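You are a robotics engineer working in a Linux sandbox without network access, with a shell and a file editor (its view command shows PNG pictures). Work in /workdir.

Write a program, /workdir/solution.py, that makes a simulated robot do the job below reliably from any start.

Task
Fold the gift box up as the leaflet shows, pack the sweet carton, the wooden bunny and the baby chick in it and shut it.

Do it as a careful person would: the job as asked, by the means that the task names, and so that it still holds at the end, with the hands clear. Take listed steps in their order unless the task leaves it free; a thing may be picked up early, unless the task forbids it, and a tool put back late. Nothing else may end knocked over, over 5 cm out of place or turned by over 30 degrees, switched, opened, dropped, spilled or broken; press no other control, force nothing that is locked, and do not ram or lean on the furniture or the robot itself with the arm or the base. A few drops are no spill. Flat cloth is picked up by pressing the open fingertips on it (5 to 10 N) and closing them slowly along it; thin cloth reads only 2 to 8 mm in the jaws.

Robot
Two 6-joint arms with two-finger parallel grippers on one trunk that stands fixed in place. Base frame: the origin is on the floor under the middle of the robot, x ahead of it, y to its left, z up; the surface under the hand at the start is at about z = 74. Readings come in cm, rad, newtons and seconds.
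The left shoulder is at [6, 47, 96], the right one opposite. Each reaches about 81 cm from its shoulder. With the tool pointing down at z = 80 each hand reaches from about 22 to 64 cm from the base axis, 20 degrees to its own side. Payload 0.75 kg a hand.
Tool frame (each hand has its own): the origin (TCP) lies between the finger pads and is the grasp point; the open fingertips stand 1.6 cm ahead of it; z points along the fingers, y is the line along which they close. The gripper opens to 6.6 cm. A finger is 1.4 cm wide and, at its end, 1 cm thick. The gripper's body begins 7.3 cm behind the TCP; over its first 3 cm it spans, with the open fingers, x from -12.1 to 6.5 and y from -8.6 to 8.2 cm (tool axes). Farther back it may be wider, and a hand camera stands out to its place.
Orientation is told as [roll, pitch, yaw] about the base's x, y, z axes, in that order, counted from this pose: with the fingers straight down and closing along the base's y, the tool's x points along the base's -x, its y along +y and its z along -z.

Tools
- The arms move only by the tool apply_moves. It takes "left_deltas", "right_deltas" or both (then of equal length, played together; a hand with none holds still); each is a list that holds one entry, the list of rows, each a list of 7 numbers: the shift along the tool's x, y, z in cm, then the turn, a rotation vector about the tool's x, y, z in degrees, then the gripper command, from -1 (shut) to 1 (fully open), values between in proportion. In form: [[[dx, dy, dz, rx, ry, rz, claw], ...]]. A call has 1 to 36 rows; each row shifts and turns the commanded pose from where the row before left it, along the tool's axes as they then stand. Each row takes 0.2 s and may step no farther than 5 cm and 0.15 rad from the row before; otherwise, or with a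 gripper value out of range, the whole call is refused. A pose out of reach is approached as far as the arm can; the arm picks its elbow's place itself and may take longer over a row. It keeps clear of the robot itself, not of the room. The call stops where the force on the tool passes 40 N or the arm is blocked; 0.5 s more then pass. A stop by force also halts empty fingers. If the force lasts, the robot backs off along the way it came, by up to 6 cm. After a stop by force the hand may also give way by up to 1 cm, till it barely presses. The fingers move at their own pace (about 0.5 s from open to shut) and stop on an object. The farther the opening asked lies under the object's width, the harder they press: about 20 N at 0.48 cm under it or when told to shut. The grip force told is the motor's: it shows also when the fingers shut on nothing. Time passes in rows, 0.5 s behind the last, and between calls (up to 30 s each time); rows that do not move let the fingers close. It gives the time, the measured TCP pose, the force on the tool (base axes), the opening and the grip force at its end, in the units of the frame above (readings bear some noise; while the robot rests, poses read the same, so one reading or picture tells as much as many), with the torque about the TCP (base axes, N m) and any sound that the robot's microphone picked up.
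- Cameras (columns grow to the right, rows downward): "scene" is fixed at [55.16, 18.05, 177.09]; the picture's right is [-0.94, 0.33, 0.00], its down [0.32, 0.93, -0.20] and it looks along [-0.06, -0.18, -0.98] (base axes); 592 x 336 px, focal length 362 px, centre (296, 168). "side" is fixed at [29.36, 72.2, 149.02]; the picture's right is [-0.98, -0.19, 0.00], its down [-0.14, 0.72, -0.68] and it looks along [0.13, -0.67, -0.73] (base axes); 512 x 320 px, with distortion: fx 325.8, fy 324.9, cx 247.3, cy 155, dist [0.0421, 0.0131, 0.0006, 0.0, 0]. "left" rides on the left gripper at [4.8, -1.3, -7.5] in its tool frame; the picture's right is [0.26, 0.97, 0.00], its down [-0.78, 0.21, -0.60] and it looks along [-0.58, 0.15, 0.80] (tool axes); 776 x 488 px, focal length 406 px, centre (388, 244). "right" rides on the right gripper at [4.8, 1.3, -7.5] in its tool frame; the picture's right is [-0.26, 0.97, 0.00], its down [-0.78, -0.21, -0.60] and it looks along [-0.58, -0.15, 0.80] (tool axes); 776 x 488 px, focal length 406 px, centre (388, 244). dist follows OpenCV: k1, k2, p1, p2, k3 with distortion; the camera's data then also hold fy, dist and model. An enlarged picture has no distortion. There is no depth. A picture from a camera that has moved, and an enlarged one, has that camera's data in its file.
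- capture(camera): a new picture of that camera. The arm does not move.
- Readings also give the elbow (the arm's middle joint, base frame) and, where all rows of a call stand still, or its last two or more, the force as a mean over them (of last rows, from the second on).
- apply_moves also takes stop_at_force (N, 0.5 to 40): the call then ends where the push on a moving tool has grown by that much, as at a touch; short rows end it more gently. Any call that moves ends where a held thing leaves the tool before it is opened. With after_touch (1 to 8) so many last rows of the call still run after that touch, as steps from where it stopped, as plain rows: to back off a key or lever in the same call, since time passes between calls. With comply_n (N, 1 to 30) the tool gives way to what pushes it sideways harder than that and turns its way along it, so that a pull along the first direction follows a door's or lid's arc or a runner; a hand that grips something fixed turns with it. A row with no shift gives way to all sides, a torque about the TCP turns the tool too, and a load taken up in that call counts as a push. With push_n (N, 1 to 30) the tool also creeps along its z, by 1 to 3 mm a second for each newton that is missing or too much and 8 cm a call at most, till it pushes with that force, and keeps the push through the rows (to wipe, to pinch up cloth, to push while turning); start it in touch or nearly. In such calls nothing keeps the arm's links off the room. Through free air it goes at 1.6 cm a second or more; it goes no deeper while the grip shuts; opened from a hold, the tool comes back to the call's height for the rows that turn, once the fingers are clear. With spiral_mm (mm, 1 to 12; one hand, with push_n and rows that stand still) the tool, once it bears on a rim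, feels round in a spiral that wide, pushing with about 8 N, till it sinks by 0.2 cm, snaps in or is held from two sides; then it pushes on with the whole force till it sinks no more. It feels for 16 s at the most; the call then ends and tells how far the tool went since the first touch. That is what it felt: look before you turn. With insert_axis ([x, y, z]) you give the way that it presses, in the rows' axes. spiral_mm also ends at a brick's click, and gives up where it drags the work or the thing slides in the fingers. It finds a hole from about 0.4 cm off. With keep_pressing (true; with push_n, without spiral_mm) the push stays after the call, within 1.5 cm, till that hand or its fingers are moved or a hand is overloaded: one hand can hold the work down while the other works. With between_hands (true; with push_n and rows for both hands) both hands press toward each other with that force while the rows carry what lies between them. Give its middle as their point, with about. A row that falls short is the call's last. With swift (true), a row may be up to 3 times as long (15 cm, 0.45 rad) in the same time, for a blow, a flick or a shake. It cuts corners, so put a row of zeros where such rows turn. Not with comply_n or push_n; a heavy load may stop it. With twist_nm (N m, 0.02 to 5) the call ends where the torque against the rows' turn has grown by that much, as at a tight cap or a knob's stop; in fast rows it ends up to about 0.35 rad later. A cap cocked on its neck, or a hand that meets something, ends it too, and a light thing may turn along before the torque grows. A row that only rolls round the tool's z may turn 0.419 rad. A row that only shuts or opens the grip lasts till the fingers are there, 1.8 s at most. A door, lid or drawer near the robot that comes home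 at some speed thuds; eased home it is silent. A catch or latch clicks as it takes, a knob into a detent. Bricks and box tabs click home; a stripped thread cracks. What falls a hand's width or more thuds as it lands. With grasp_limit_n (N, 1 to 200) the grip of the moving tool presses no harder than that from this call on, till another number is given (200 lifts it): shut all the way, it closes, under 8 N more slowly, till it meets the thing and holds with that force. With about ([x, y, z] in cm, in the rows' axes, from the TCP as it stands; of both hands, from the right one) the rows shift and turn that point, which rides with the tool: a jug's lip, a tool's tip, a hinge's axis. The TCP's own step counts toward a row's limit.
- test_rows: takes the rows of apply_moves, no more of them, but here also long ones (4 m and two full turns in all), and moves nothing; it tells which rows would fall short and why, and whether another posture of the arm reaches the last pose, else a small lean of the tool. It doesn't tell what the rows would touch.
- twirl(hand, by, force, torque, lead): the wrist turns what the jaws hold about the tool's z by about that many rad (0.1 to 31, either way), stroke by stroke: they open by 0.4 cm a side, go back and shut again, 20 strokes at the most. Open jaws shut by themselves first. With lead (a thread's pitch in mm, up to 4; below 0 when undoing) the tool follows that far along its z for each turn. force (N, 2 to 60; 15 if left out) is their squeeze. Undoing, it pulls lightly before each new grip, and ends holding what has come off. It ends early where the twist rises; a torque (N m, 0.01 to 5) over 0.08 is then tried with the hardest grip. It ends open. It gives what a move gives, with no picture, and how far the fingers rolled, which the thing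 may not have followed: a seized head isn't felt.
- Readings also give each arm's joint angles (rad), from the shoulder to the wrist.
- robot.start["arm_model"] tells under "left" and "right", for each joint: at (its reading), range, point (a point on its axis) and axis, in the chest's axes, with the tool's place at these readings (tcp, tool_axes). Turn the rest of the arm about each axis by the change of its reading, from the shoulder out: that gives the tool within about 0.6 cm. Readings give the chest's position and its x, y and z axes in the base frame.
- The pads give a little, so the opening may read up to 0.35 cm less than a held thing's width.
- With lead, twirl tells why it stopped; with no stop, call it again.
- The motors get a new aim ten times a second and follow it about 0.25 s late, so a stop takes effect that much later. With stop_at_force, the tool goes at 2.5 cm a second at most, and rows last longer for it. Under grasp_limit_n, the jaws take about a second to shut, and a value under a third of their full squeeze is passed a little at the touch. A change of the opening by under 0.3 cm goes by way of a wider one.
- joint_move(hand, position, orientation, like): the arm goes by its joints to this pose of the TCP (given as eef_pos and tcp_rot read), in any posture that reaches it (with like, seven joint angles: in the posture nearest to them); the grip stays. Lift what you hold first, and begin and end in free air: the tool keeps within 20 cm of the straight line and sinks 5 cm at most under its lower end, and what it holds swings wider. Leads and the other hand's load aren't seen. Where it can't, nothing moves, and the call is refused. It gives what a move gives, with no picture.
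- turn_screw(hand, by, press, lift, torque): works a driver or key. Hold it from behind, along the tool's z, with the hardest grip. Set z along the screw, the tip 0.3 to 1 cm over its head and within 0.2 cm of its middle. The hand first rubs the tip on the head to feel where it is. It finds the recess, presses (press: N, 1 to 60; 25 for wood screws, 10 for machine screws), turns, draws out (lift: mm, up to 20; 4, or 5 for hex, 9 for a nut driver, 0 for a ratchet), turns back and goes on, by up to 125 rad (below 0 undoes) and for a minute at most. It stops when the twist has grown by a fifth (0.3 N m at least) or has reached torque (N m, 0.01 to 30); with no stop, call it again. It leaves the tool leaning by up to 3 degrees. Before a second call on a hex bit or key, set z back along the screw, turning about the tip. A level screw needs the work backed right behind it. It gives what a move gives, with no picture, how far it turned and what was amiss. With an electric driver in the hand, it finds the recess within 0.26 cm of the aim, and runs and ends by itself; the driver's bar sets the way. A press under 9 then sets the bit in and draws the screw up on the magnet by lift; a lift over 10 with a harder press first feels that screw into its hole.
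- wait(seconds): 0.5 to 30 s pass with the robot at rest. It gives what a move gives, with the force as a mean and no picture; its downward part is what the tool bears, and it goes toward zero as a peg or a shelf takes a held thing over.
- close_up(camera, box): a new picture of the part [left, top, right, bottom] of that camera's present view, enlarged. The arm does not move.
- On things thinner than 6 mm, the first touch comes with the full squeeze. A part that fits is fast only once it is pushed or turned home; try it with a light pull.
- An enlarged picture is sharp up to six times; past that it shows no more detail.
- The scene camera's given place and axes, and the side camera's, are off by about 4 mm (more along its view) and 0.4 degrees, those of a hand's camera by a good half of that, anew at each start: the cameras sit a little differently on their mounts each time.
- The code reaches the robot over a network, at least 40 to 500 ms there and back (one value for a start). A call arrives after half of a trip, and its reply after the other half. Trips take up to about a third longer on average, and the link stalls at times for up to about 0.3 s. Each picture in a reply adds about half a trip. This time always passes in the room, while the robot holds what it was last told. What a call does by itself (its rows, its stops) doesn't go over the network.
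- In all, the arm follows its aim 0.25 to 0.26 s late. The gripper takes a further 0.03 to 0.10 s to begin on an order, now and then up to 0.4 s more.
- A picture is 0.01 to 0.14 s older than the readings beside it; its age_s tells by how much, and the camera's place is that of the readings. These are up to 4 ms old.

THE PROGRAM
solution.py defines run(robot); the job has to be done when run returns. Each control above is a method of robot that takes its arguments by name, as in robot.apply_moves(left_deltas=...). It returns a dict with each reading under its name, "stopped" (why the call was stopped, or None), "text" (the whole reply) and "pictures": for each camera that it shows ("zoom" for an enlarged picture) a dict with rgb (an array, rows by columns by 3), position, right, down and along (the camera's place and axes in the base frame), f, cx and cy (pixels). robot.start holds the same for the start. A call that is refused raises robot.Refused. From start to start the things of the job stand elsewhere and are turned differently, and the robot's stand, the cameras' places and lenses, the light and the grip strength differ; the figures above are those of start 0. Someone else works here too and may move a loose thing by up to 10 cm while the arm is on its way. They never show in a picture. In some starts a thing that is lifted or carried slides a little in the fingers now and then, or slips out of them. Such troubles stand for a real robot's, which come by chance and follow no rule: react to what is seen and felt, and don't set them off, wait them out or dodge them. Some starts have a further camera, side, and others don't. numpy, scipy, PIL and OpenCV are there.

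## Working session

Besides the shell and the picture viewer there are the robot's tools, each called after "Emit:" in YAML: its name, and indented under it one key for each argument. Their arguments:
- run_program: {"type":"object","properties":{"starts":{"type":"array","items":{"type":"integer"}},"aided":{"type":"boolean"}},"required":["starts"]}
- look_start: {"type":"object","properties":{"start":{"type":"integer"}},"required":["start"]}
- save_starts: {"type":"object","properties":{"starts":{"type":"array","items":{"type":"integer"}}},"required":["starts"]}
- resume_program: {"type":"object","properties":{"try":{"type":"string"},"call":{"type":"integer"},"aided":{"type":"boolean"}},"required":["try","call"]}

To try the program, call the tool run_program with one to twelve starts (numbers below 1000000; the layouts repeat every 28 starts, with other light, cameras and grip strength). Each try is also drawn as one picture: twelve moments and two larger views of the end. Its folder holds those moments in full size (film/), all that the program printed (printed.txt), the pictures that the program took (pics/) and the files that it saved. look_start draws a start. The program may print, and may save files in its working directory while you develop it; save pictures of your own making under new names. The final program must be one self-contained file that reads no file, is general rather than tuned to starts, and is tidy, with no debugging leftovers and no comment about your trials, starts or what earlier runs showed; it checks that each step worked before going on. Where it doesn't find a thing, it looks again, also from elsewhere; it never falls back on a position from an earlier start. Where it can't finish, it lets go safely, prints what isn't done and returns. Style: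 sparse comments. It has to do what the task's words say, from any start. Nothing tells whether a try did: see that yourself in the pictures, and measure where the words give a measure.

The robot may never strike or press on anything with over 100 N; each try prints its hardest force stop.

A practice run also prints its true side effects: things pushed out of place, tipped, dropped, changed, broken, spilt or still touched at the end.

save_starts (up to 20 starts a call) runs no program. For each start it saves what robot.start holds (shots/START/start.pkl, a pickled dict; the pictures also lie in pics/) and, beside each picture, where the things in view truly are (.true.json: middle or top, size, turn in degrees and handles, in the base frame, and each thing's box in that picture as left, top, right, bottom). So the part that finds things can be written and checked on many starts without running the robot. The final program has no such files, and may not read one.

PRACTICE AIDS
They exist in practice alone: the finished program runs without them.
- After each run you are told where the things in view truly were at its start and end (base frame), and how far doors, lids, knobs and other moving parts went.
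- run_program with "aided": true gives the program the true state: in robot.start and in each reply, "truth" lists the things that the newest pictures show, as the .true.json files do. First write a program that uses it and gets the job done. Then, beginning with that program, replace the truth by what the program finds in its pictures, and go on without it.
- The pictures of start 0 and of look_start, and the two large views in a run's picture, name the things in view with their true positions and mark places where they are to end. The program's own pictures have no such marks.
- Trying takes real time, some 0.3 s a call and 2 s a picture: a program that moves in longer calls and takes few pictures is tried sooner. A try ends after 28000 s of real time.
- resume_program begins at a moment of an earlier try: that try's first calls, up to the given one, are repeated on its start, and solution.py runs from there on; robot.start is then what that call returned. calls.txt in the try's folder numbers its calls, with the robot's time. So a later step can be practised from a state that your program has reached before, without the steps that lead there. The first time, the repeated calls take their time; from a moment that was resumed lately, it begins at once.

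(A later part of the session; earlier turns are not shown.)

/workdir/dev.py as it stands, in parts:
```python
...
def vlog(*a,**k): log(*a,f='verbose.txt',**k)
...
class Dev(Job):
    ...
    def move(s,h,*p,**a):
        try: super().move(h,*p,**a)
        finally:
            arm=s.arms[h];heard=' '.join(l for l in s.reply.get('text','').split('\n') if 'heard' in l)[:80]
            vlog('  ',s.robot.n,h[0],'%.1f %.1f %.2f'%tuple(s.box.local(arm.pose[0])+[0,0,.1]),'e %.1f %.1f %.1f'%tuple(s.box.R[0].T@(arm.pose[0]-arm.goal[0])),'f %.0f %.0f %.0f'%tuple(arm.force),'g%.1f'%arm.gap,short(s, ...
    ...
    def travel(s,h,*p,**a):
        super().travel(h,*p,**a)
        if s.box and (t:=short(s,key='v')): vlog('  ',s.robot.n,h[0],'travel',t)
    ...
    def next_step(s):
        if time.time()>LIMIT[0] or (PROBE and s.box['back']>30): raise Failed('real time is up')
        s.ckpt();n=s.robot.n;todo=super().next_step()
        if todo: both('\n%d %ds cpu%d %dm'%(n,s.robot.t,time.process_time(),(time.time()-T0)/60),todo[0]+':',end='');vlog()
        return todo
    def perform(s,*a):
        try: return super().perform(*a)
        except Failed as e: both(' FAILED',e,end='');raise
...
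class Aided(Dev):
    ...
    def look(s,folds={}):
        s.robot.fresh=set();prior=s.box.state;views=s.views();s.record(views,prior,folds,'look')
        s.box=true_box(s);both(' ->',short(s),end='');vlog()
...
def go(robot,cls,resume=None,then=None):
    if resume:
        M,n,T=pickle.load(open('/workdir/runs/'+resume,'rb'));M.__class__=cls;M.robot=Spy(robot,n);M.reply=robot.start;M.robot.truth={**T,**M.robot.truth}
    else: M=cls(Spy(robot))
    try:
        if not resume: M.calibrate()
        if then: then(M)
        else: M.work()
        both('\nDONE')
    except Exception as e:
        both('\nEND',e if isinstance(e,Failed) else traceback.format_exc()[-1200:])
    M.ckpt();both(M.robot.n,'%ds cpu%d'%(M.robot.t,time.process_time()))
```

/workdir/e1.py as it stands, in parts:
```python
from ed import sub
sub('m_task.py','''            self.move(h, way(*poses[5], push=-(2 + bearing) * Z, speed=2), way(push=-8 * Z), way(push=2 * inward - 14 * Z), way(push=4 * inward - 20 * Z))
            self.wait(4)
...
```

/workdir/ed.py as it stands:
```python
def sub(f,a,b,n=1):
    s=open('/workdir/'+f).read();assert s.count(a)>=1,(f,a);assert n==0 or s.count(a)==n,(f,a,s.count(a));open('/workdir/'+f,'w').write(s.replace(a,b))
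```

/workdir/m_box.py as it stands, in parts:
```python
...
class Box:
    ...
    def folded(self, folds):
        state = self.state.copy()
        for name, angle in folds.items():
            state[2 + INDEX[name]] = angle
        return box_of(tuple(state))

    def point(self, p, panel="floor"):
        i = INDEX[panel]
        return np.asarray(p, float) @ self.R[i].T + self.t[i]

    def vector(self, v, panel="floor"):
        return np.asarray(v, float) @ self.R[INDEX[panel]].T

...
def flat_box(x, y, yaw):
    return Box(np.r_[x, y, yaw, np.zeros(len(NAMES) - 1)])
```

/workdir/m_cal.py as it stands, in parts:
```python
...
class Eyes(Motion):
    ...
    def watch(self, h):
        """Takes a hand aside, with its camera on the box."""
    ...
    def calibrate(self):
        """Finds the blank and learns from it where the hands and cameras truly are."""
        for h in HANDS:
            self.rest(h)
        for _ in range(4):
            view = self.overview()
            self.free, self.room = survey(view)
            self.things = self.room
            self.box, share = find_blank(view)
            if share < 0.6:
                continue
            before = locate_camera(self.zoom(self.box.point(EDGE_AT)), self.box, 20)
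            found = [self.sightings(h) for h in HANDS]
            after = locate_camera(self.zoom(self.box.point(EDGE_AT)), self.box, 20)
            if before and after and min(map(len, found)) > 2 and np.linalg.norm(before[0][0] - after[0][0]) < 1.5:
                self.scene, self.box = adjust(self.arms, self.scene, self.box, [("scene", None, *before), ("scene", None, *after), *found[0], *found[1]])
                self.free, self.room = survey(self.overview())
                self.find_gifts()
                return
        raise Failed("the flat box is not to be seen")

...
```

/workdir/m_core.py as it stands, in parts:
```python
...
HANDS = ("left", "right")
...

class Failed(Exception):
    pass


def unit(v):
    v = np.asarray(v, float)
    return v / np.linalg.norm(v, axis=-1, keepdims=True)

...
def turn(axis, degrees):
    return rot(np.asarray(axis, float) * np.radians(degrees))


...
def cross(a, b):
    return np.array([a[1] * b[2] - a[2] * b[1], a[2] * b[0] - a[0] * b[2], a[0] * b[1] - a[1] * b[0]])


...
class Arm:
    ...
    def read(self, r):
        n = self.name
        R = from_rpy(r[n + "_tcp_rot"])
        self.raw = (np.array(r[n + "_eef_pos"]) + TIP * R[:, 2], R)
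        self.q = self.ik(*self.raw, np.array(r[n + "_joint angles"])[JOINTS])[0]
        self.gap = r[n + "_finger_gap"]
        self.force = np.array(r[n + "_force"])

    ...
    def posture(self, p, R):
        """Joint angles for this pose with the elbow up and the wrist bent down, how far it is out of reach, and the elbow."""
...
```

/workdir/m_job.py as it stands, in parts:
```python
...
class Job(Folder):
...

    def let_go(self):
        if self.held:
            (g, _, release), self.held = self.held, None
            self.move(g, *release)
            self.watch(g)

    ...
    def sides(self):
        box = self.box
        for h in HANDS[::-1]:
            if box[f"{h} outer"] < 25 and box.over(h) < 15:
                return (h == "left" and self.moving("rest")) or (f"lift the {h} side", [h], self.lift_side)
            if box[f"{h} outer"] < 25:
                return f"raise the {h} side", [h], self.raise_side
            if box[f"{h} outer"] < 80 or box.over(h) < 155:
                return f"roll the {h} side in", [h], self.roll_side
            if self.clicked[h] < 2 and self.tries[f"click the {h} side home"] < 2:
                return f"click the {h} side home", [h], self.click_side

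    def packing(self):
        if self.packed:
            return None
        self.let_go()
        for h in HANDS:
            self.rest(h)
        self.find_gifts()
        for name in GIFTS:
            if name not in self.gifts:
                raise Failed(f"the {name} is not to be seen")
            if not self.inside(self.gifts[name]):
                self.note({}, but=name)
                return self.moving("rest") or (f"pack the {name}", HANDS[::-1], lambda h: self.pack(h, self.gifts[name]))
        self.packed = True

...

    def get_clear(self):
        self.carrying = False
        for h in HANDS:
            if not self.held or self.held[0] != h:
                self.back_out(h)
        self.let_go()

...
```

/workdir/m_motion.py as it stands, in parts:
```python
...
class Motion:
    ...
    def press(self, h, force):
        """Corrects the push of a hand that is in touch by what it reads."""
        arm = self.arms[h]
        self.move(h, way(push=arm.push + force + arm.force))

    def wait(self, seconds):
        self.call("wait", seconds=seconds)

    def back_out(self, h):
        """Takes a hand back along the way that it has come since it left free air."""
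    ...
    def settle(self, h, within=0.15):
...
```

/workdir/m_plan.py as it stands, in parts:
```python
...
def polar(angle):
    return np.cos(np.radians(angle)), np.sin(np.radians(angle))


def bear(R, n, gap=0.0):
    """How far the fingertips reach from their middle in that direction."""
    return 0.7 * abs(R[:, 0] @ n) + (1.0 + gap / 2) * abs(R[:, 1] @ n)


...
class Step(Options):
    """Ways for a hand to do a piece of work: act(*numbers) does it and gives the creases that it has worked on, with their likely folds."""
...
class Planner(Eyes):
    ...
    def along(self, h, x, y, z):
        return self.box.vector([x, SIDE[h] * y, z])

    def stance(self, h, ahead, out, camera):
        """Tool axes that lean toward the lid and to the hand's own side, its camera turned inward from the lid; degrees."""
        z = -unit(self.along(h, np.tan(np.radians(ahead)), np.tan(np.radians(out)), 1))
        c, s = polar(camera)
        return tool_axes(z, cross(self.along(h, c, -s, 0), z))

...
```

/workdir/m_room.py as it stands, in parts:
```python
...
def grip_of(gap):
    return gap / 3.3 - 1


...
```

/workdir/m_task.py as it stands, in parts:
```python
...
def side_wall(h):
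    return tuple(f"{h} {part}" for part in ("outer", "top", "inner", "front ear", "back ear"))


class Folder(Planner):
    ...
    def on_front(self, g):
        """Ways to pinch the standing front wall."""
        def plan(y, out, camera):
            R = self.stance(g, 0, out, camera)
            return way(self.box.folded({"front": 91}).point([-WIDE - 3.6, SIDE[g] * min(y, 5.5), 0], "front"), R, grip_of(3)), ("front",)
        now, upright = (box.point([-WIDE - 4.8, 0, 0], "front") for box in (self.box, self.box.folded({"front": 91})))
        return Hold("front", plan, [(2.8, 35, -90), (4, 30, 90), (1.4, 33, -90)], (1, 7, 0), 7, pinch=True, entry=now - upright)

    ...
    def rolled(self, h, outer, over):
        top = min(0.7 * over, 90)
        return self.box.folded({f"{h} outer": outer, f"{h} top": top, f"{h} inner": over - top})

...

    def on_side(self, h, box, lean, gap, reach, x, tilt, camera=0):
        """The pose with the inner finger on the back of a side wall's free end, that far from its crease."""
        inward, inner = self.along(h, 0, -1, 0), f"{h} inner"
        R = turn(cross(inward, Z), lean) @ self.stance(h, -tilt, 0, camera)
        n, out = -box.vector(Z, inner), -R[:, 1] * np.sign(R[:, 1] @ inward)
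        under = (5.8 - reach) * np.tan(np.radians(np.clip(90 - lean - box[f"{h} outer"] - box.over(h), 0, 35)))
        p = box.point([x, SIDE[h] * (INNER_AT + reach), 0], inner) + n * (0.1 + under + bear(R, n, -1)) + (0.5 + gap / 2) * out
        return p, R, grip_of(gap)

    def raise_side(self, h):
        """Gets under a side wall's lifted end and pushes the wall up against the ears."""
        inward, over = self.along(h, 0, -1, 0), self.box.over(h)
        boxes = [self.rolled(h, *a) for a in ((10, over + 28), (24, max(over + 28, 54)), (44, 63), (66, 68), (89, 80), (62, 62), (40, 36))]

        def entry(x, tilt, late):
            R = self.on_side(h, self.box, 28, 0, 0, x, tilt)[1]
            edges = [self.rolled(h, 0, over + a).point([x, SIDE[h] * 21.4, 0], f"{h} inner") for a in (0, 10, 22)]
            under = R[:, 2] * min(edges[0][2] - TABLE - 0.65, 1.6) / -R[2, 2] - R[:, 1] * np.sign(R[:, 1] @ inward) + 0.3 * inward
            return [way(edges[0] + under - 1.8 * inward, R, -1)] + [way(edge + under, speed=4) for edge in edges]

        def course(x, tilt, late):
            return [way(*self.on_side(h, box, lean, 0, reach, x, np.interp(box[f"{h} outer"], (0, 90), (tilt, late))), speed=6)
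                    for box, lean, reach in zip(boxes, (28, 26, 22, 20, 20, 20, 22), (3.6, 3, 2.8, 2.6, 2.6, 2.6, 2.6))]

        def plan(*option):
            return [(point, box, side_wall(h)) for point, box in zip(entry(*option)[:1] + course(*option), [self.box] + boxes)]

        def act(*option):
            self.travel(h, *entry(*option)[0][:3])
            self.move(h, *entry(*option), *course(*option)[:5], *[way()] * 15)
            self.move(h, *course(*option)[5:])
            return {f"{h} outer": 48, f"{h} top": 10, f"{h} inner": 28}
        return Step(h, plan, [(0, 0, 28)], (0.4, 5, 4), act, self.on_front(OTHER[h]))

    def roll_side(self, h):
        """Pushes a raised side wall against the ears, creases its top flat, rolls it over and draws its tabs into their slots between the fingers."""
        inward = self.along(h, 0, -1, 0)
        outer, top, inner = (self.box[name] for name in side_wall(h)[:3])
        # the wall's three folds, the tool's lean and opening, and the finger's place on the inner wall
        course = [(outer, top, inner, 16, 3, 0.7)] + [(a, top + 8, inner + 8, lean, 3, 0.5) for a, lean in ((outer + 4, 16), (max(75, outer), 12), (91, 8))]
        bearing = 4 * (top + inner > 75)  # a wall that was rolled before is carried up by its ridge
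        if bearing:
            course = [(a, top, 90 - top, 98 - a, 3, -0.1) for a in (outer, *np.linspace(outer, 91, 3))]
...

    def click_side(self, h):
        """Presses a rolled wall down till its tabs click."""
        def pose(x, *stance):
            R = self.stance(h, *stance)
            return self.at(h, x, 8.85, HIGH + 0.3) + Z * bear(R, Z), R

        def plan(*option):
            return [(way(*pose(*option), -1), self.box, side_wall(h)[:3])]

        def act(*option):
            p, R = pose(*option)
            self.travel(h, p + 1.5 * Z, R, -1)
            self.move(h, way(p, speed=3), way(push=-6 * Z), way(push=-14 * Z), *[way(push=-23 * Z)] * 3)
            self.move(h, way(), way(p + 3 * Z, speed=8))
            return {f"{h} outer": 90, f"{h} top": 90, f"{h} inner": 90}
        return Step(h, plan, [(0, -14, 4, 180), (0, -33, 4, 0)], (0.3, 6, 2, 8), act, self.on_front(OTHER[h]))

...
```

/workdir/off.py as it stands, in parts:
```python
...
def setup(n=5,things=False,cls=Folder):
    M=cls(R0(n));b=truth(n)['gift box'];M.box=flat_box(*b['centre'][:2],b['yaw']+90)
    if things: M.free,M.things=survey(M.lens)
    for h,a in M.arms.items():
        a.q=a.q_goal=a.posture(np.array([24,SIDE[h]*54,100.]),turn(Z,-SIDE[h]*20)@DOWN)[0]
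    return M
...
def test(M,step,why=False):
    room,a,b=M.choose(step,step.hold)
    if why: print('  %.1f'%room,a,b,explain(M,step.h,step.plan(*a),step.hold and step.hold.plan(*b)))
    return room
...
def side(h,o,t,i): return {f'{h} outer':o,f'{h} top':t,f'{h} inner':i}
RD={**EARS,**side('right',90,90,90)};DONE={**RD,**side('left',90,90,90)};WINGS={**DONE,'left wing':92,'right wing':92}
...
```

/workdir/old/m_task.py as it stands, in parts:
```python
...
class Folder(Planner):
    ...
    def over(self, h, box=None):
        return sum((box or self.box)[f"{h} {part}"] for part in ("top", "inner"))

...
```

```bash
cd /workdir && cp m_task.py old/m_task_072.py && python - <<'E'
s=open('m_task.py').read()
a=s.index('    def on_side(');b=s.index('    def raise_side(')
s=s[:a]+'''    def leaning(self, h, lean, tilt, camera):
        """Tool axes that close across a side wall, and the way out of the box along their closing line."""
        inward = self.along(h, 0, -1, 0)
        R = turn(cross(inward, Z), lean) @ self.stance(h, -tilt, 0, camera)
        return R, -R[:, 1] * np.sign(R[:, 1] @ inward)

    def on_side(self, h, box, lean, reach, x, tilt, camera=0):
        """The pose with the shut fingers on the back of a side's inner wall, that far from its crease."""
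        R, out = self.leaning(h, lean, tilt, camera)
        n = -box.vector(Z, f"{h} inner")
        under = (5.8 - reach) * np.tan(np.radians(np.clip(90 - lean - box[f"{h} outer"] - box.over(h), 0, 35)))
        return box.point([x, SIDE[h] * (INNER_AT + reach), 0], f"{h} inner") + n * (0.1 + under + bear(R, n, -1)) + 0.5 * out, R, -1

'''+s[b:]
s=s.replace("R = self.on_side(h, self.box, 28, 0, 0, x, tilt)[1]","R, out = self.leaning(h, 28, tilt, 0)")
s=s.replace("/ -R[2, 2] - R[:, 1] * np.sign(R[:, 1] @ inward) + 0.3 * inward","/ -R[2, 2] + out + 0.3 * inward")
s=s.replace("self.on_side(h, box, lean, 0, reach, x, np.interp","self.on_side(h, box, lean, reach, x, np.interp")
a=s.index('    def roll_side(');b=s.index('    def click_side(')
s=s[:a]+'''    def crease_side(self, h):
        """Pushes a raised side wall against the ears and presses the narrow strip on its top flat."""
        arm, inward = self.arms[h], self.along(h, 0, -1, 0)
        outer, top, inner = (self.box[name] for name in side_wall(h)[:3])
        boxes = [self.box.folded(dict(zip(side_wall(h), folds))) for folds in [(a, top, inner) for a in np.linspace(outer, 91, 4)] + [(90, 20, 70)]]

        def pose(box, x, tilt, late, camera):
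            a = box[f"{h} outer"]
            tilt = np.interp(a, (50, 90), (tilt, late))
            if box is boxes[-1]:
                return self.on_side(h, box, 0, 0.45, x, tilt, camera)
            if top + inner < 75:
                return self.on_side(h, box, np.interp(a, (50, 90), (16, 8)), 0.4, x, tilt, camera)
            lean = np.interp(a, (50, 90), (55, 25))  # a wall that was rolled before is pushed up by its ridge
            R, n = self.leaning(h, lean, tilt, camera)[0], self.along(h, 0, *polar(90 - lean))
            return box.point([x, SIDE[h] * INNER_AT, 0], f"{h} top") + n * 0.7 * abs(R[:, 0] @ n), R, -1

        def path(*option):
            poses = [pose(box, *option) for box in boxes]
            return [(poses[0][0] - 2 * inward, *poses[0][1:])] + poses

        def plan(*option):
            return [(way(*pose), box, side_wall(h)) for pose, box in zip(path(*option), [self.box] + boxes)]

        def act(*option):
            poses = path(*option)
            self.travel(h, *poses[0])
            self.settle(h)
            self.move(h, *[way(*pose, speed=4) for pose in poses[1:-1]])
            self.move(h, way(*poses[-1], push=inward - 2 * Z, speed=2), way(push=2 * inward - 8 * Z), way(push=3 * inward - 14 * Z))
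            start = arm.pose[0]
            for force in (6, 8, 10, 11):
                self.press(h, force * inward - 23 * Z)
                if arm.pose[0][2] < start[2] - 0.3 or (arm.pose[0] - start) @ inward > 1:
                    break
            self.wait(3)
            self.move(h, way(push=2 * inward - 8 * Z), way(), way(poses[-1][0] - 1.5 * inward + 1.5 * Z, speed=4), way(poses[-1][0] - 5 * inward + 4 * Z))
            return {f"{h} outer": 50, f"{h} top": 45, f"{h} inner": 45}
        return Step(h, plan, [(0, 15, 22, 180), (0.8, 16, 38, 0)], (0.4, 6, 3, 0), act, self.on_front(OTHER[h]))

    def roll_side(self, h):
        """Takes a creased side wall between the fingers, rolls it over the ears and draws its tabs into their slots."""
        arm, inward, outer = self.arms[h], self.along(h, 0, -1, 0), self.box[f"{h} outer"]
        # the outer wall's fold and the rolled part's, and the tool's lean, opening and depth below the ridge
        course = [(a, 110, np.interp(a, (50, 90), (42, 20)), 3, 0.9) for a in np.linspace(outer, 90, 3)]
        course += [(90, 122, 8, 2.6, 1.3), (90, 143, 2, 2.2, 2), (90, 162, 0, 1.5, 2.5), (90, 180, 0, 0.7, 2.5)]
        boxes = [self.rolled(h, *c[:2]) for c in course]

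        def path(x, tilt, late, camera):
            poses = []
            for box, (a, _, lean, gap, deep) in zip(boxes, course):
                R, out = self.leaning(h, lean, np.interp(a, (50, 90), (tilt, late)), camera)
                aside = 0.1 + deep * np.tan(np.radians(max(lean + a - 90, 0))) - gap / 2
                poses.append((box.point([x, SIDE[h] * TOP_AT, 0], f"{h} outer") - deep * self.along(h, 0, *polar(90 - lean)) + aside * out, R, grip_of(gap)))
            return [(poses[0][0] - 3 * inward + 0.5 * Z, *poses[0][1:])] + poses

        def plan(*option):
            return [(way(*pose), box, side_wall(h)) for pose, box in zip(path(*option), [self.box] + boxes)]

        def act(*option):
            poses = path(*option)
            p, R, _ = poses[-1]
            self.travel(h, *poses[0])
            self.settle(h)
            self.move(h, *[way(*pose, speed=4) for pose in poses[1:4]])
            for pose in poses[4:-1]:
                self.move(h, way(*pose, speed=2), way())
                if arm.pose[0][2] > pose[0][2] + 1.3:
                    raise Failed("the side wall does not go between the fingers")
            for lift in (0.3, 0.7, 1.2):
                self.move(h, way(p + lift * Z, R, -1, speed=1), *[way()] * 5, grasp_limit_n=10)
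                if arm.gap < 0.8:
                    break
            if 0.3 < arm.gap < 1.3:
                self.move(h, way(), way(), way(p - 0.9 * Z, push=-6 * Z, speed=2), way(push=-6 * Z), grasp_limit_n=3)
            self.move(h, way(grip=grip_of(2.5), push=-3 * Z), way(), way(p - 4.5 * R[:, 2], speed=8), grasp_limit_n=200)
            return {f"{h} outer": 90, f"{h} top": 88, f"{h} inner": 92}
        return Step(h, plan, [(0, 15, 22, 180), (0.8, 16, 38, 0)], (0.4, 6, 3, 0), act, self.on_front(OTHER[h]))

'''+s[b:]
open('m_task.py','w').write(s)
from ed import sub
sub('m_job.py','''                return f"roll the {h} side in", [h], self.roll_side
''','''                if self.tries[f"crease the {h} side"] <= self.tries[f"roll the {h} side in"]:
                    return f"crease the {h} side", [h], self.crease_side
                return f"roll the {h} side in", [h], self.roll_side
''')
E
cat > solution.py <<'E'
import sys;sys.path.insert(0,'/workdir')
from dev import *
def once(M):
    M.attempt=1
    for st in (M.crease_side,M.crease_side,M.roll_side):
        vlog(st.__name__);f=M.perform(['right'],st);M.watch('right');M.look(f)
def run(robot): go(robot,Aided,'068_start33/ck_313.pkl',once)
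E
```

```text
(no output)
```

Emit:
resume_program:
  try: "068_start33"
  call: 313
  aided: true

```text
start 33: the program ran to its end; ended at 808 s after 58 calls; force stops 0; side effects: gift box front is still touched; picture: runs/073_start33/film.png
truly, at the start (base frame, cm): gift box middle [34.9, 8.1, 74.1], turned -87.0 degrees; sweet carton middle [54.2, -16.2, 75.5], turned -12.0 degrees; gift box inside top [35.3, 8.1, 74.2], turned -87.0 degrees; wooden bunny middle [52.9, -24.3, 75.3], turned -102.0 degrees; baby chick middle [50.8, -32.0, 76.1], turned -12.0 degrees; gift tray middle [52.5, -24.0, 74.5], turned -12.0 degrees; gift box right inner wall middle [35.8, -10.4, 74.1], turned to 0.0 degrees (shut 90.0, open 0.0); gift box front wall middle [26.6, 7.7, 74.1], turned to 0.0 degrees (shut 90.0, open 0.0); gift box back wall middle [43.2, 8.5, 74.1], turned to -0.0 degrees (shut 90.0, open 0.0); gift box right outer wall middle [35.5, -4.0, 74.1], turned to -0.0 degrees (shut 90.0, open 0.0); gift box right wall top middle [35.6, -7.2, 74.1], turned to 0.0 degrees (shut 90.0, open 0.0); gift box right front ear middle [27.2, -3.5, 74.1], turned to -0.0 degrees (shut 90.0, open 0.0); gift box left outer wall middle [34.3, 20.2, 74.1], turned to -0.0 degrees (shut 90.0, open 0.0); gift box right back ear middle [43.6, -2.7, 74.1], turned to 0.0 degrees (shut 90.0, open 0.0); gift box left front ear middle [26.2, 18.9, 74.1], turned to -0.0 degrees (shut 90.0, open 0.0); gift box left back ear middle [42.5, 19.7, 74.1], turned to 0.0 degrees (shut 90.0, open 0.0)
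truly, at the end (base frame, cm): gift box middle [42.7, 7.5, 74.1], turned -97.0 degrees; sweet carton middle [54.2, -16.2, 75.5], turned -12.0 degrees; gift box inside top [43.1, 7.5, 74.2], turned -97.0 degrees; wooden bunny middle [52.9, -24.3, 75.3], turned -102.0 degrees; baby chick middle [50.8, -32.0, 76.1], turned -12.0 degrees; gift box front wall middle [37.4, 8.1, 77.1], turned to 89.7 degrees (shut 90.0, open 0.0); gift box left front ear middle [40.7, 16.7, 76.9], turned to 87.7 degrees (shut 90.0, open 0.0); gift box left back ear middle [47.0, 16.1, 77.1], turned to 86.5 degrees (shut 90.0, open 0.0); gift box back wall middle [48.3, 6.9, 77.1], turned to 85.1 degrees (shut 90.0, open 0.0); gift box left outer wall middle [44.1, 19.5, 74.1], turned to 0.1 degrees (shut 90.0, open 0.0); gift box right inner wall middle [41.7, -1.1, 77.2], turned to 91.1 degrees (shut 90.0, open 0.0); gift box right wall top middle [41.7, -1.3, 80.1], turned to 89.2 degrees (shut 90.0, open 0.0); gift box right outer wall middle [41.6, -1.5, 77.1], turned to 89.6 degrees (shut 90.0, open 0.0); gift box lid middle [48.3, 6.9, 85.3], turned to 7.0 degrees (shut 90.0, open 0.0); gift box right back ear middle [44.9, -1.7, 77.1], turned to 89.4 degrees (shut 90.0, open 0.0); gift box left wall top middle [44.5, 22.7, 74.1], turned to 0.0 degrees (shut 90.0, open 0.0)
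truly, parts that move: gift box right inner wall turns from 90 (shut) to 0 (open) degrees: 0 at the start, 0 to 107.2 on the way, 91.1 at the end; gift box front wall turns from 90 (shut) to 0 (open) degrees: 0 at the start, 0 to 90.8 on the way, 89.7 at the end; gift box back wall turns from 90 (shut) to 0 (open) degrees: -0 at the start, -0 to 86.4 on the way, 85.1 at the end; gift box right outer wall turns from 90 (shut) to 0 (open) degrees: -0 at the start, -0 to 89.8 on the way, 89.6 at the end; gift box right wall top turns from 90 (shut) to 0 (open) degrees: 0 at the start, 0 to 95.7 on the way, 89.2 at the end; gift box right front ear turns from 90 (shut) to 0 (open) degrees: -0 at the start, -0 to 137 on the way, 89.5 at the end; gift box left outer wall turns from 90 (shut) to 0 (open) degrees: -0 at the start, -0 to 0.1 on the way, 0.1 at the end; gift box right back ear turns from 90 (shut) to 0 (open) degrees: 0 at the start, 0 to 126.9 on the way, 89.4 at the end
```

```bash
cd /workdir && cat runs/073*/verbose.txt | cut -c1-200
```

```text
crease_side
   chose right 0.7 [ -0.1  10.9  21.7 180. ] []
   316 r travel Fr90 Ba84 Li7 LFE88 LBE87 RFE87 RBE88 RO42 RT2 RI40 box(43.0 7.4 -5)
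   318 r 0.1 -9.8 7.36 e 0.2 -0.2 0.1 f -2 -5 1 g0.0 RFE89 RO86 
   319 r 0.1 -8.9 6.81 e 0.2 0.0 -0.1 f 4 1 10 g0.0 RBE89 RO89 RT13 RI75 
   320 r 0.1 -8.5 6.62 e 0.2 0.4 -0.3 f 4 -3 18 g0.0 RT44 RI61 
   321 r 0.1 -8.5 6.26 e 0.2 0.5 -0.7 f 3 -3 19 g0.0 RT95 RI34 
   323 r -0.1 -14.0 11.02 e 0.0 -0.0 0.1 f 2 5 -2 g0.0 RFE88 RBE88 RO50 RT55 RI36 
 -> Fr90 Ba85 Li7 LFE88 LBE86 RFE87 RBE88 RO49 RT55 RI36 box(43.0 7.4 -5)
crease_side
   chose right 0.1 [ 1.1 -8.9 24.3  0. ] []
   330 l -5.6 4.0 7.89 e -0.1 0.1 -0.0 f 4 -2 -2 g3.0  
   chose right 0.1 [  0.9 -16.6  28.7   0. ] [  1.9  36.  -90. ]
   336 l -5.3 1.8 3.82 e -0.1 -0.1 0.1 f -0 -1 7 g0.2  
 -> 
   chose right 0.8 [ -0.3 -28.6  31.6   0. ] []
   343 r -0.3 -8.7 6.77 e -0.1 0.0 0.1 f -1 -4 1 g0.0 RO60 RT64 RI45 
   344 r -0.6 -8.9 6.45 e -0.3 0.1 -0.6 f 1 -2 10 g0.0 RBE89 RO53 RT66 RI49 
   345 r -0.6 -8.6 6.38 e -0.4 0.3 -0.7 f 6 -1 23 g0.0 RBE94 RO55 RT63 RI52 
   346 r -0.6 -8.6 6.37 e -0.4 0.4 -0.7 f -4 -9 20 g0.0 RFE90 RT61 RI54 
   347 r -0.6 -8.5 6.37 e -0.4 0.5 -0.7 f 4 -5 22 g0.0 RFE99 RBE102 RO57 RT59 RI56 
   348 r -0.6 -8.3 6.36 e -0.3 0.7 -0.7 f -0 -8 20 g0.0 RFE120 RBE115 RO59 
   350 r -0.2 -14.0 11.07 e 0.1 -0.1 0.0 f 3 4 -2 g0.0 RFE87 RBE88 RO50 RT55 RI41 
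 -> RI41
roll_side
   chose right 0.7 [ 1.  -3.9 37.4  0. ] []
   359 r 1.0 -7.9 5.65 e 0.1 -0.1 0.0 f -2 -5 2 g3.0 RFE89 RBE89 RO88 RT60 RI45 
   360 r 1.3 -8.0 5.12 e 0.3 -0.1 0.2 f -1 -5 2 g2.4 RT74 RI54 
   361 r 1.1 -7.9 4.34 e 0.1 0.1 0.2 f -0 1 2 g2.2 RT82 RI62 
   362 r 1.0 -8.3 3.99 e 0.1 0.1 0.4 f 0 -2 3 g1.5 RT92 RI71 
   363 r 0.8 -8.6 4.05 e -0.1 0.2 0.1 f 1 4 -3 g1.0 RT85 RI85 
   364 r 0.7 -8.8 4.18 e -0.2 -0.0 -0.1 f 2 7 -5 g0.6 RT73 RI107 box(42.9 7.3 -7) 
   365 r 0.7 -8.8 2.34 e -0.3 -0.0 -0.4 f -0 -0 4 g0.7 RT89 RI91 heard: click, click
   366 r -1.8 -8.9 7.14 e -0.0 -0.1 -0.0 f 2 4 -2 g2.5  
 -> RFE90 RBE89 RO90 RT89 RI91 box(42.9 7.3 -7)

DONE
371 808s cpu8
```

```bash
cd /workdir && python - <<'E'
from ed import sub
s=open('m_task.py').read()
a=s.index('        def pose(box, x, tilt, late, camera):');b=s.index('        def plan(*option):',a)
s=s[:a]+'''        def path(x, tilt, late, camera):
            poses = [self.on_side(h, box, lean, 0.4, x, np.interp(box[f"{h} outer"], (50, 90), (tilt, late)), camera) for box, lean in zip(boxes, (16, 14, 11, 8, 0))]
            return [(poses[0][0] - 2 * inward, *poses[0][1:])] + poses

'''+s[b:]
open('m_task.py','w').write(s)
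sub('m_job.py','''                if self.tries[f"crease the {h} side"] <= self.tries[f"roll the {h} side in"]:
''','''                if box.over(h) < 76 and self.tries[f"crease the {h} side"] < 3:
''')
s=open('m_job.py').read()
a=s.index('    def get_clear(self):')
s=s[:a]+'''    def stand_back(self, failed):
        """Takes the hands that are not holding the box aside; after a failure both, the way that they have come."""
        for _ in range(4):
            with suppress(Failed):
                for h in HANDS:
                    if failed and not self.holds(h):
                        self.back_out(h)
                if failed:
                    self.let_go()
                for h in HANDS:
                    if h not in self.parked and not self.holds(h):
                        self.watch(h)
                return
            failed = True
        raise Stuck("the hands can't get clear")

    def work(self):
        for _ in range(90):
            clicks, folds = self.clicks, None
            try:
                if not (todo := self.next_step()):
                    return self.let_go()
                name, hands, make = todo
                self.tries[name] += 1
                self.attempt = self.tries[name]
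                if self.attempt > 7:
                    raise Stuck(f"could not {name}")
                folds = self.perform(hands, make)
                self.clicked[hands[0]] += self.clicks - clicks
            except Failed:
                self.carrying = False
            self.stand_back(folds is None)
            self.look(folds)
        raise Stuck("too much went wrong")
'''
s=s.replace('''    def let_go(self):''','''    def holds(self, h):
        return bool(self.held) and self.held[0] == h

    def let_go(self):''')
s=s.replace('''raise Failed(f"the {name} is not to be seen")''','''raise Stuck(f"the {name} is not to be seen")''')
open('m_job.py','w').write(s)
sub('m_core.py','''class Failed(Exception):
    pass
''','''class Failed(Exception):
    """A step went wrong and may be tried again."""


class Stuck(Exception):
    """The job can't be finished."""
''')
sub('m_cal.py','raise Failed("the flat box','raise Stuck("the flat box')
sub('dev.py',"raise Failed('real time is up')","raise Stuck('real time is up')")
sub('dev.py',"isinstance(e,Failed)","isinstance(e,(Failed,Stuck))")
E
cat > solution.py <<'E'
import sys;sys.path.insert(0,'/workdir')
from dev import *
LIMIT[0]=time.time()+30*60
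def run(robot): go(robot,Aided,'068_start33/ck_313.pkl')
E
cat fake.py; time python fake.py 5 | tail -40
```

```text
"""offline dry run: ideal robot and ideal folding. fake.py START..."""
import sys,os;sys.path.insert(0,'/workdir')
from dev import *
import dev,off
from lib0 import truth
dev.vlog=lambda *a,**k:None
class Fake(Job):
    T=0
    def call(s,name,**a):
        for k,v in a.items():
            if k.endswith('_deltas'):
                r=np.array(v[0]);assert len(r)<37 and np.linalg.norm(r[:,:3],axis=1).max()<5 and np.radians(np.linalg.norm(r[:,3:6],axis=1).max())<.15,r
        s.T+=a.get('seconds',.7)+.2*max([len(v[0]) for k,v in a.items() if k.endswith('_deltas')]+[0])
        return {'stopped':None,'text':''}
    def play(s,plans,**a):
        super().play(plans,**a)
        for h in plans: s.arms[h].q=s.arms[h].q_goal.copy();s.arms[h].gap=3.3 if s.gift else .5
    gift=False
    def confirm(s): pass
    def aim(s,h,g): return np.zeros(3)
    def look(s,folds={}): s.box=s.box.folded(folds)
    def find_gifts(s): s.note({})
    def choose(s,work,hold=None,**k):
        r=super().choose(work,hold,**k);s.o+=' %s%.1f'%(work.h[0],r[0]);s.low=max(r[0],s.low)
        if r[0]<0 and r[0]>-2 and WHY: s.o+='['+off.explain(s,work.h,work.plan(*r[1]),hold and hold.plan(*r[2]))+']'
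        return r
    def next_step(s):
        if s.o and (s.low<LOW or 'FAIL' in s.o or 'move' in s.o and 0): print('  ',s.o,s.box.state[:3] if 'move' in s.o else '',flush=True)
        t=super().next_step();s.o=t and t[0];s.low=-99;s.gift=t and 'pack' in t[0];return t
    def perform(s,*a):
        try: return super().perform(*a)
        except Failed as e: s.o+=' FAIL '+str(e);raise
WHY=True;LOW=0
for n in map(int,sys.argv[1:]):
    M=off.setup(n,True,Fake);M.room=M.things;M.o='';T=truth(n);t0=time.process_time()
    for name,(k,d) in {'carton':('sweet carton',0),'bunny':('wooden bunny',90),'chick':('baby chick',90)}.items():
        g=find_gift(M.lens,name,M.level)
        if g is None and k in T: g=Gift(name,[*T[k]['centre'][:2],74.4],T[k]['yaw']+d)
        if g: M.gifts[name]=g
    for a in M.arms.values(): a.sent=a.fk(a.q)
    print(n,M.box.state[:3]);M.note({})
    try: M.work();print('   done',end='')
    except Failed as e: print('   END',e,end='')
    print(' sim %d cpu %d'%(M.T,time.process_time()-t0),flush=True)
5 [34.9  8.1  3. ]
Traceback (most recent call last):
  File "/workdir/fake.py", line 42, in <module>
    try: M.work();print('   done',end='')
         ~~~~~~^^
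  File "/workdir/m_job.py", line 194, in work
    self.look(folds)
    ~~~~~~~~~^^^^^^^
  File "/workdir/fake.py", line 21, in look
    def look(s,folds={}): s.box=s.box.folded(folds)
                                ~~~~~~~~~~~~^^^^^^^
  File "/workdir/m_box.py", line 108, in folded
    for name, angle in folds.items():
                       ^^^^^^^^^^^
AttributeError: 'NoneType' object has no attribute 'items'

real	0m30.826s
user	0m28.804s
sys	0m1.352s
```

```bash
cd /workdir && sed -i 's/s.box=s.box.folded(folds)$/s.box=s.box.folded(folds or {})/; s/except Failed as e: print(.   END/except Stuck as e: print('"'"'   END/' fake.py && time python fake.py 5 | tail -40
```

```text
5 [34.9  8.1  3. ]
   roll the left side in l-2.0 l-2.0 FAIL there is no room to work 
   roll the left side in l-2.0 FAIL there is no room to work 
   roll the left side in l-2.0 FAIL there is no room to work 
   roll the left side in l-2.0 FAIL there is no room to work 
   roll the left side in l-2.0 FAIL there is no room to work 
   roll the left side in l-2.0 FAIL there is no room to work 
   roll the left side in l-2.0 FAIL there is no room to work 
   END could not roll the left side in sim 711 cpu 49
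real	0m51.292s
user	0m50.043s
sys	0m0.836s
```

```bash
cd /workdir && cat off.py && cat solution.py && git status 2>/dev/null | head -3; sed -n '/def crease_side/,/def click_side/p' m_task.py
```

```text
"""offline planning helpers"""
import sys,os,pickle,time;sys.path.insert(0,'/workdir')
os.environ['OMP_NUM_THREADS']=os.environ['OPENBLAS_NUM_THREADS']='1'
from m_task import *
from lib0 import truth
np.set_printoptions(precision=1,suppress=True,linewidth=200)
class R0:
    Refused=Exception
    def __init__(s,n): s.start=pickle.load(open(f'/workdir/shots/{n}/start.pkl','rb'))
def setup(n=5,things=False,cls=Folder):
    M=cls(R0(n));b=truth(n)['gift box'];M.box=flat_box(*b['centre'][:2],b['yaw']+90)
    if things: M.free,M.things=survey(M.lens)
    for h,a in M.arms.items():
        a.q=a.q_goal=a.posture(np.array([24,SIDE[h]*54,100.]),turn(Z,-SIDE[h]*20)@DOWN)[0]
    return M
def who(self,arm,p,R,grip,box,touched):
    e=arm.posture(p,R)[2];c=box_cloud(box,touched)
    cs={n:clearance(arm,p,R,grip,c[SPOT_PANEL==i],e) for i,n in enumerate(NAMES)}
    cs['env']=clearance(arm,p,R,grip,self.things[:0],e)-.002
    cs['things']=clearance(arm,p,R,grip,self.things,e)-.001
    w=min(cs,key=cs.get);return '%.1f%s'%(cs[w],w.replace('left ','l').replace('right ','r').replace(' ','')) if cs[w]<.6 else ''
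def es(arm,q,miss,*_):
    if miss>.02: return ' X%.1f'%miss
    lim=np.minimum(q-arm.limits[:,0],arm.limits[:,1]-q)
    return (' L%d'%lim.argmin() if lim.min()<.22 else '')+(' q2=%.2f'%q[2] if q[2]<.42 else '')+(' S%.2f'%q[4] if abs(q[4])<.25 else '')
def explain(self,h,stages,held):
    arm=self.arms[h];other=self.arms[OTHER[h]];o=[];rest=(*other.goal,other.grip);head=''
    if held:
        rest,borne=held[0][:3],held[1];head='H'+es(other,*other.posture(*rest[:2]))
    for pt,box,touched in filter(None,stages):
        if not pt: o.append('h:'+(who(self,other,*rest,box,borne) if held else ''));continue
        p,R,grip=pt[:3]
        q,miss,e=arm.posture(p,R)
        c=clearance(arm,p,R,grip,arm_cloud(other,*rest),e);w=who(self,arm,p,R,grip,box,touched)
        hw=who(self,other,*rest,box,borne) if held else ''
        o.append(w+es(arm,q,miss)+(' %.1farm'%c if c<.6 and c<clearance(arm,p,R,grip,self.things,e) else '')+(' H:'+hw if hw else ''))
    return head+' '+'|'.join(o)
def test(M,step,why=False):
    room,a,b=M.choose(step,step.hold)
    if why: print('  %.1f'%room,a,b,explain(M,step.h,step.plan(*a),step.hold and step.hold.plan(*b)))
    return room
UP={'back':85,'lid':5};UP2={**UP,'front':88};EARS={**UP2,**{f'{h} {w} ear':88 for h in HANDS for w in('front','back')}}
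def side(h,o,t,i): return {f'{h} outer':o,f'{h} top':t,f'{h} inner':i}
RD={**EARS,**side('right',90,90,90)};DONE={**RD,**side('left',90,90,90)};WINGS={**DONE,'left wing':92,'right wing':92}
MAIN={'lf':({'back':81,'lid':5},lambda M:M.lift_front('left')),'bb':({'back':81,'lid':5,'front':50},lambda M:M.bend_back('left',150)),
'bf':({**UP,'front':50},lambda M:M.bend_front('left',147)),'lbe':(UP2,lambda M:M.fold_ear('left','back',148)),
'lfe':({**UP2,'left back ear':88},lambda M:M.fold_ear('left','front',152)),
'rbe':({**UP2,'left back ear':88,'left front ear':88},lambda M:M.fold_ear('right','back',148)),
'rfe':({**EARS,'right front ear':0},lambda M:M.fold_ear('right','front',152)),'sq':({**EARS,'back':75},lambda M:M.square_back('right'))}
for h,B in(('right',EARS),('left',RD)):
    MAIN[h[0]+'li']=(B,lambda M,h=h:M.lift_side(h));MAIN[h[0]+'ra']=({**B,**side(h,0,5,23)},lambda M,h=h:M.raise_side(h))
    MAIN[h[0]+'ro']=({**B,**side(h,48,10,28)},lambda M,h=h:M.roll_side(h));MAIN[h[0]+'cl']=({**B,**side(h,90,80,100)},lambda M,h=h:M.click_side(h))
LID={'lw':(DONE,lambda M:M.fold_wing('left',155)),'rw':({**DONE,'left wing':92},lambda M:M.fold_wing('right',155)),
'tu':(WINGS,lambda M:M.fold_tuck('right',95)),'sh':({**WINGS,'tuck':56},lambda M:M.shut_lid('right'))}
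def row(M,place,steps,why=False):
    o=[]
    for k,(f,s) in steps.items():
        M.box=flat_box(*place).folded(f)
        if why: print(k,end='')
        o.append(test(M,s(M),why))
    print('%-14s'%(place,),' '.join('%4.1f'%v for v in o),flush=True)
def head(steps): print(' '*14,' '.join('%4s'%k for k in steps))
import sys;sys.path.insert(0,'/workdir')
from dev import *
LIMIT[0]=time.time()+30*60
def run(robot): go(robot,Aided,'068_start33/ck_313.pkl')
    def crease_side(self, h):
        """Pushes a raised side wall against the ears and presses the narrow strip on its top flat."""
        arm, inward = self.arms[h], self.along(h, 0, -1, 0)
        outer, top, inner = (self.box[name] for name in side_wall(h)[:3])
        boxes = [self.box.folded(dict(zip(side_wall(h), folds))) for folds in [(a, top, inner) for a in np.linspace(outer, 91, 4)] + [(90, 20, 70)]]

        def path(x, tilt, late, camera):
            poses = [self.on_side(h, box, lean, 0.4, x, np.interp(box[f"{h} outer"], (50, 90), (tilt, late)), camera) for box, lean in zip(boxes, (16, 14, 11, 8, 0))]
            return [(poses[0][0] - 2 * inward, *poses[0][1:])] + poses

        def plan(*option):
            return [(way(*pose), box, side_wall(h)) for pose, box in zip(path(*option), [self.box] + boxes)]

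        def act(*option):
            poses = path(*option)
            self.travel(h, *poses[0])
            self.settle(h)
            self.move(h, *[way(*pose, speed=4) for pose in poses[1:-1]])
            self.move(h, way(*poses[-1], push=inward - 2 * Z, speed=2), way(push=2 * inward - 8 * Z), way(push=3 * inward - 14 * Z))
            start = arm.pose[0]
            for force in (6, 8, 10, 11):
                self.press(h, force * inward - 23 * Z)
                if arm.pose[0][2] < start[2] - 0.3 or (arm.pose[0] - start) @ inward > 1:
                    break
            self.wait(3)
            self.move(h, way(push=2 * inward - 8 * Z), way(), way(poses[-1][0] - 1.5 * inward + 1.5 * Z, speed=4), way(poses[-1][0] - 5 * inward + 4 * Z))
            return {f"{h} outer": 50, f"{h} top": 45, f"{h} inner": 45}
        return Step(h, plan, [(0, 15, 22, 180), (0.8, 16, 38, 0)], (0.4, 6, 3, 0), act, self.on_front(OTHER[h]))

    def roll_side(self, h):
        """Takes a creased side wall between the fingers, rolls it over the ears and draws its tabs into their slots."""
        arm, inward, outer = self.arms[h], self.along(h, 0, -1, 0), self.box[f"{h} outer"]
        # the outer wall's fold and the rolled part's, and the tool's lean, opening and depth below the ridge
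        course = [(a, 110, np.interp(a, (50, 90), (42, 20)), 3, 0.9) for a in np.linspace(outer, 90, 3)]
        course += [(90, 122, 8, 2.6, 1.3), (90, 143, 2, 2.2, 2), (90, 162, 0, 1.5, 2.5), (90, 180, 0, 0.7, 2.5)]
        boxes = [self.rolled(h, *c[:2]) for c in course]

        def path(x, tilt, late, camera):
            poses = []
            for box, (a, _, lean, gap, deep) in zip(boxes, course):
                R, out = self.leaning(h, lean, np.interp(a, (50, 90), (tilt, late)), camera)
                aside = 0.1 + deep * np.tan(np.radians(max(lean + a - 90, 0))) - gap / 2
                poses.append((box.point([x, SIDE[h] * TOP_AT, 0], f"{h} outer") - deep * self.along(h, 0, *polar(90 - lean)) + aside * out, R, grip_of(gap)))
            return [(poses[0][0] - 3 * inward + 0.5 * Z, *poses[0][1:])] + poses

        def plan(*option):
            return [(way(*pose), box, side_wall(h)) for pose, box in zip(path(*option), [self.box] + boxes)]

        def act(*option):
            poses = path(*option)
            p, R, _ = poses[-1]
            self.travel(h, *poses[0])
            self.settle(h)
            self.move(h, *[way(*pose, speed=4) for pose in poses[1:4]])
            for pose in poses[4:-1]:
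                self.move(h, way(*pose, speed=2), way())
                if arm.pose[0][2] > pose[0][2] + 1.3:
                    raise Failed("the side wall does not go between the fingers")
            for lift in (0.3, 0.7, 1.2):
                self.move(h, way(p + lift * Z, R, -1, speed=1), *[way()] * 5, grasp_limit_n=10)
                if arm.gap < 0.8:
                    break
            if 0.3 < arm.gap < 1.3:
                self.move(h, way(), way(), way(p - 0.9 * Z, push=-6 * Z, speed=2), way(push=-6 * Z), grasp_limit_n=3)
            self.move(h, way(grip=grip_of(2.5), push=-3 * Z), way(), way(p - 4.5 * R[:, 2], speed=8), grasp_limit_n=200)
            return {f"{h} outer": 90, f"{h} top": 88, f"{h} inner": 92}
        return Step(h, plan, [(0, 15, 22, 180), (0.8, 16, 38, 0)], (0.4, 6, 3, 0), act, self.on_front(OTHER[h]))

    def click_side(self, h):
```

```bash
cd /workdir && cat > t2.py <<'E'
from off import *
M=setup(5)
for h,B,places in(('left',RD,[(35,3,12),(33,0,12),(38,6,8),(42,7,-5),(36,12,5)]),('right',EARS,[(42,7,-5),(35,8,3),(38,13,0),(33,6,8)])):
  for place in places:
    M.box=flat_box(*place).folded({**B,**side(h,50,50,40)});print(h,place,end='');st=M.roll_side(h);test(M,st,True)
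    for sd in st.seeds:
        print('     ',[np.round(M.arms[h].posture(*s[0][:2])[0][3:],1).tolist() for s in st.plan(*sd)][::2])
E
python t2.py
```

```text
left (35, 3, 12)  -2.0 [  0.3   6.2  19.  180. ] [  2.6  32.1 -90. ] H || L5 S0.04|||||
      [[2.8, 0.4, 1.5], [-2.0, 0.1, 0.1], [-0.6, 0.6, -1.4], [-0.5, 0.8, -1.4]]
      [[2.8, 0.4, -1.7], [-2.0, 0.3, -3.0], [-1.1, 0.7, 2.3], [-1.0, 0.8, 2.1]]
left (33, 0, 12)  -2.0 [ 0.8 11.1 35.4  0. ] [  2.5  32.2 -90. ] H || L5|||||
      [[3.0, 0.4, 1.4], [-1.6, 0.2, -0.2], [-0.6, 0.7, -1.3], [-0.5, 0.8, -1.4]]
      [[3.0, 0.4, -1.8], [-1.7, 0.3, 3.1], [-1.0, 0.8, 2.3], [-0.9, 0.9, 2.1]]
left (38, 6, 8)  -2.0 [  0.   15.3  28.  180. ] [  2.4  33.4 -90. ] H || L3 S0.11|||||
      [[2.3, 0.5, 1.7], [2.4, 0.1, 1.7], [-0.6, 0.5, -1.6], [-0.6, 0.7, -1.6]]
      [[2.3, 0.5, -1.4], [-2.5, 0.2, -2.7], [-1.2, 0.6, 2.3], [-1.1, 0.7, 2.1]]
left (42, 7, -5)  -2.0 [ -0.   14.5  21.8 180. ] [  2.6  32.3 -90. ] H ||| S0.23||||
      [[1.5, 0.6, 2.2], [1.2, 0.3, 2.6], [-0.3, 0.4, -2.1], [-0.5, 0.6, -2.0]]
      [[1.5, 0.6, -1.0], [2.0, 0.2, -1.3], [-1.4, 0.4, 2.1], [-1.3, 0.5, 1.9]]
left (36, 12, 5)  -2.0 [ -0.1   2.3  18.5 180. ] [  2.5  32.4 -90. ] H ||| S0.13||||
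      [[2.0, 0.6, 1.7], [2.2, 0.2, 1.8], [-0.7, 0.4, -1.6], [-0.7, 0.5, -1.6]]
      [[2.0, 0.6, -1.4], [3.1, 0.3, -2.2], [-1.5, 0.5, 2.5], [-1.3, 0.6, 2.3]]
right (42, 7, -5)  0.9 [ 0.8 -5.8 35.1  0. ] [  3.2  31.4 -90. ] H |||||||
      [[1.9, 0.3, 2.2], [0.0, 0.2, -2.1], [-0.4, 0.8, -1.8], [-0.4, 1.0, -1.8]]
      [[2.0, 0.2, -0.9], [-1.0, 0.2, 2.1], [-0.9, 0.8, 1.8], [-0.8, 0.9, 1.7]]
right (35, 8, 3)  0.9 [ 0.5 -9.3 34.3  0. ] [  2.6  35.7 -90. ] H |||||||
      [[2.0, 0.3, 2.1], [0.3, 0.2, -2.4], [-0.4, 0.7, -1.8], [-0.4, 0.9, -1.8]]
      [[2.0, 0.3, -1.0], [-1.3, 0.1, 2.3], [-0.9, 0.7, 1.9], [-0.9, 0.8, 1.8]]
right (38, 13, 0)  0.7 [ 0.9  0.4 35.7  0. ] [  2.7  33.7 -90. ] H |||||||
      [[1.7, 0.2, 2.5], [-0.0, 0.3, -2.0], [-0.4, 0.9, -1.8], [-0.4, 1.1, -1.9]]
      [[1.7, 0.2, -0.7], [-0.7, 0.3, 1.9], [-0.8, 0.8, 1.7], [-0.8, 1.0, 1.6]]
right (33, 6, 8)  0.9 [ 0.8 -7.4 35.2  0. ] [  1.1  38.3 -90. ] H |||||||
      [[1.8, 0.4, 2.1], [0.8, 0.2, -3.0], [-0.4, 0.6, -1.8], [-0.5, 0.8, -1.8]]
      [[1.9, 0.4, -1.0], [-2.0, 0.0, 3.0], [-1.0, 0.6, 1.9], [-1.0, 0.7, 1.8]]
```

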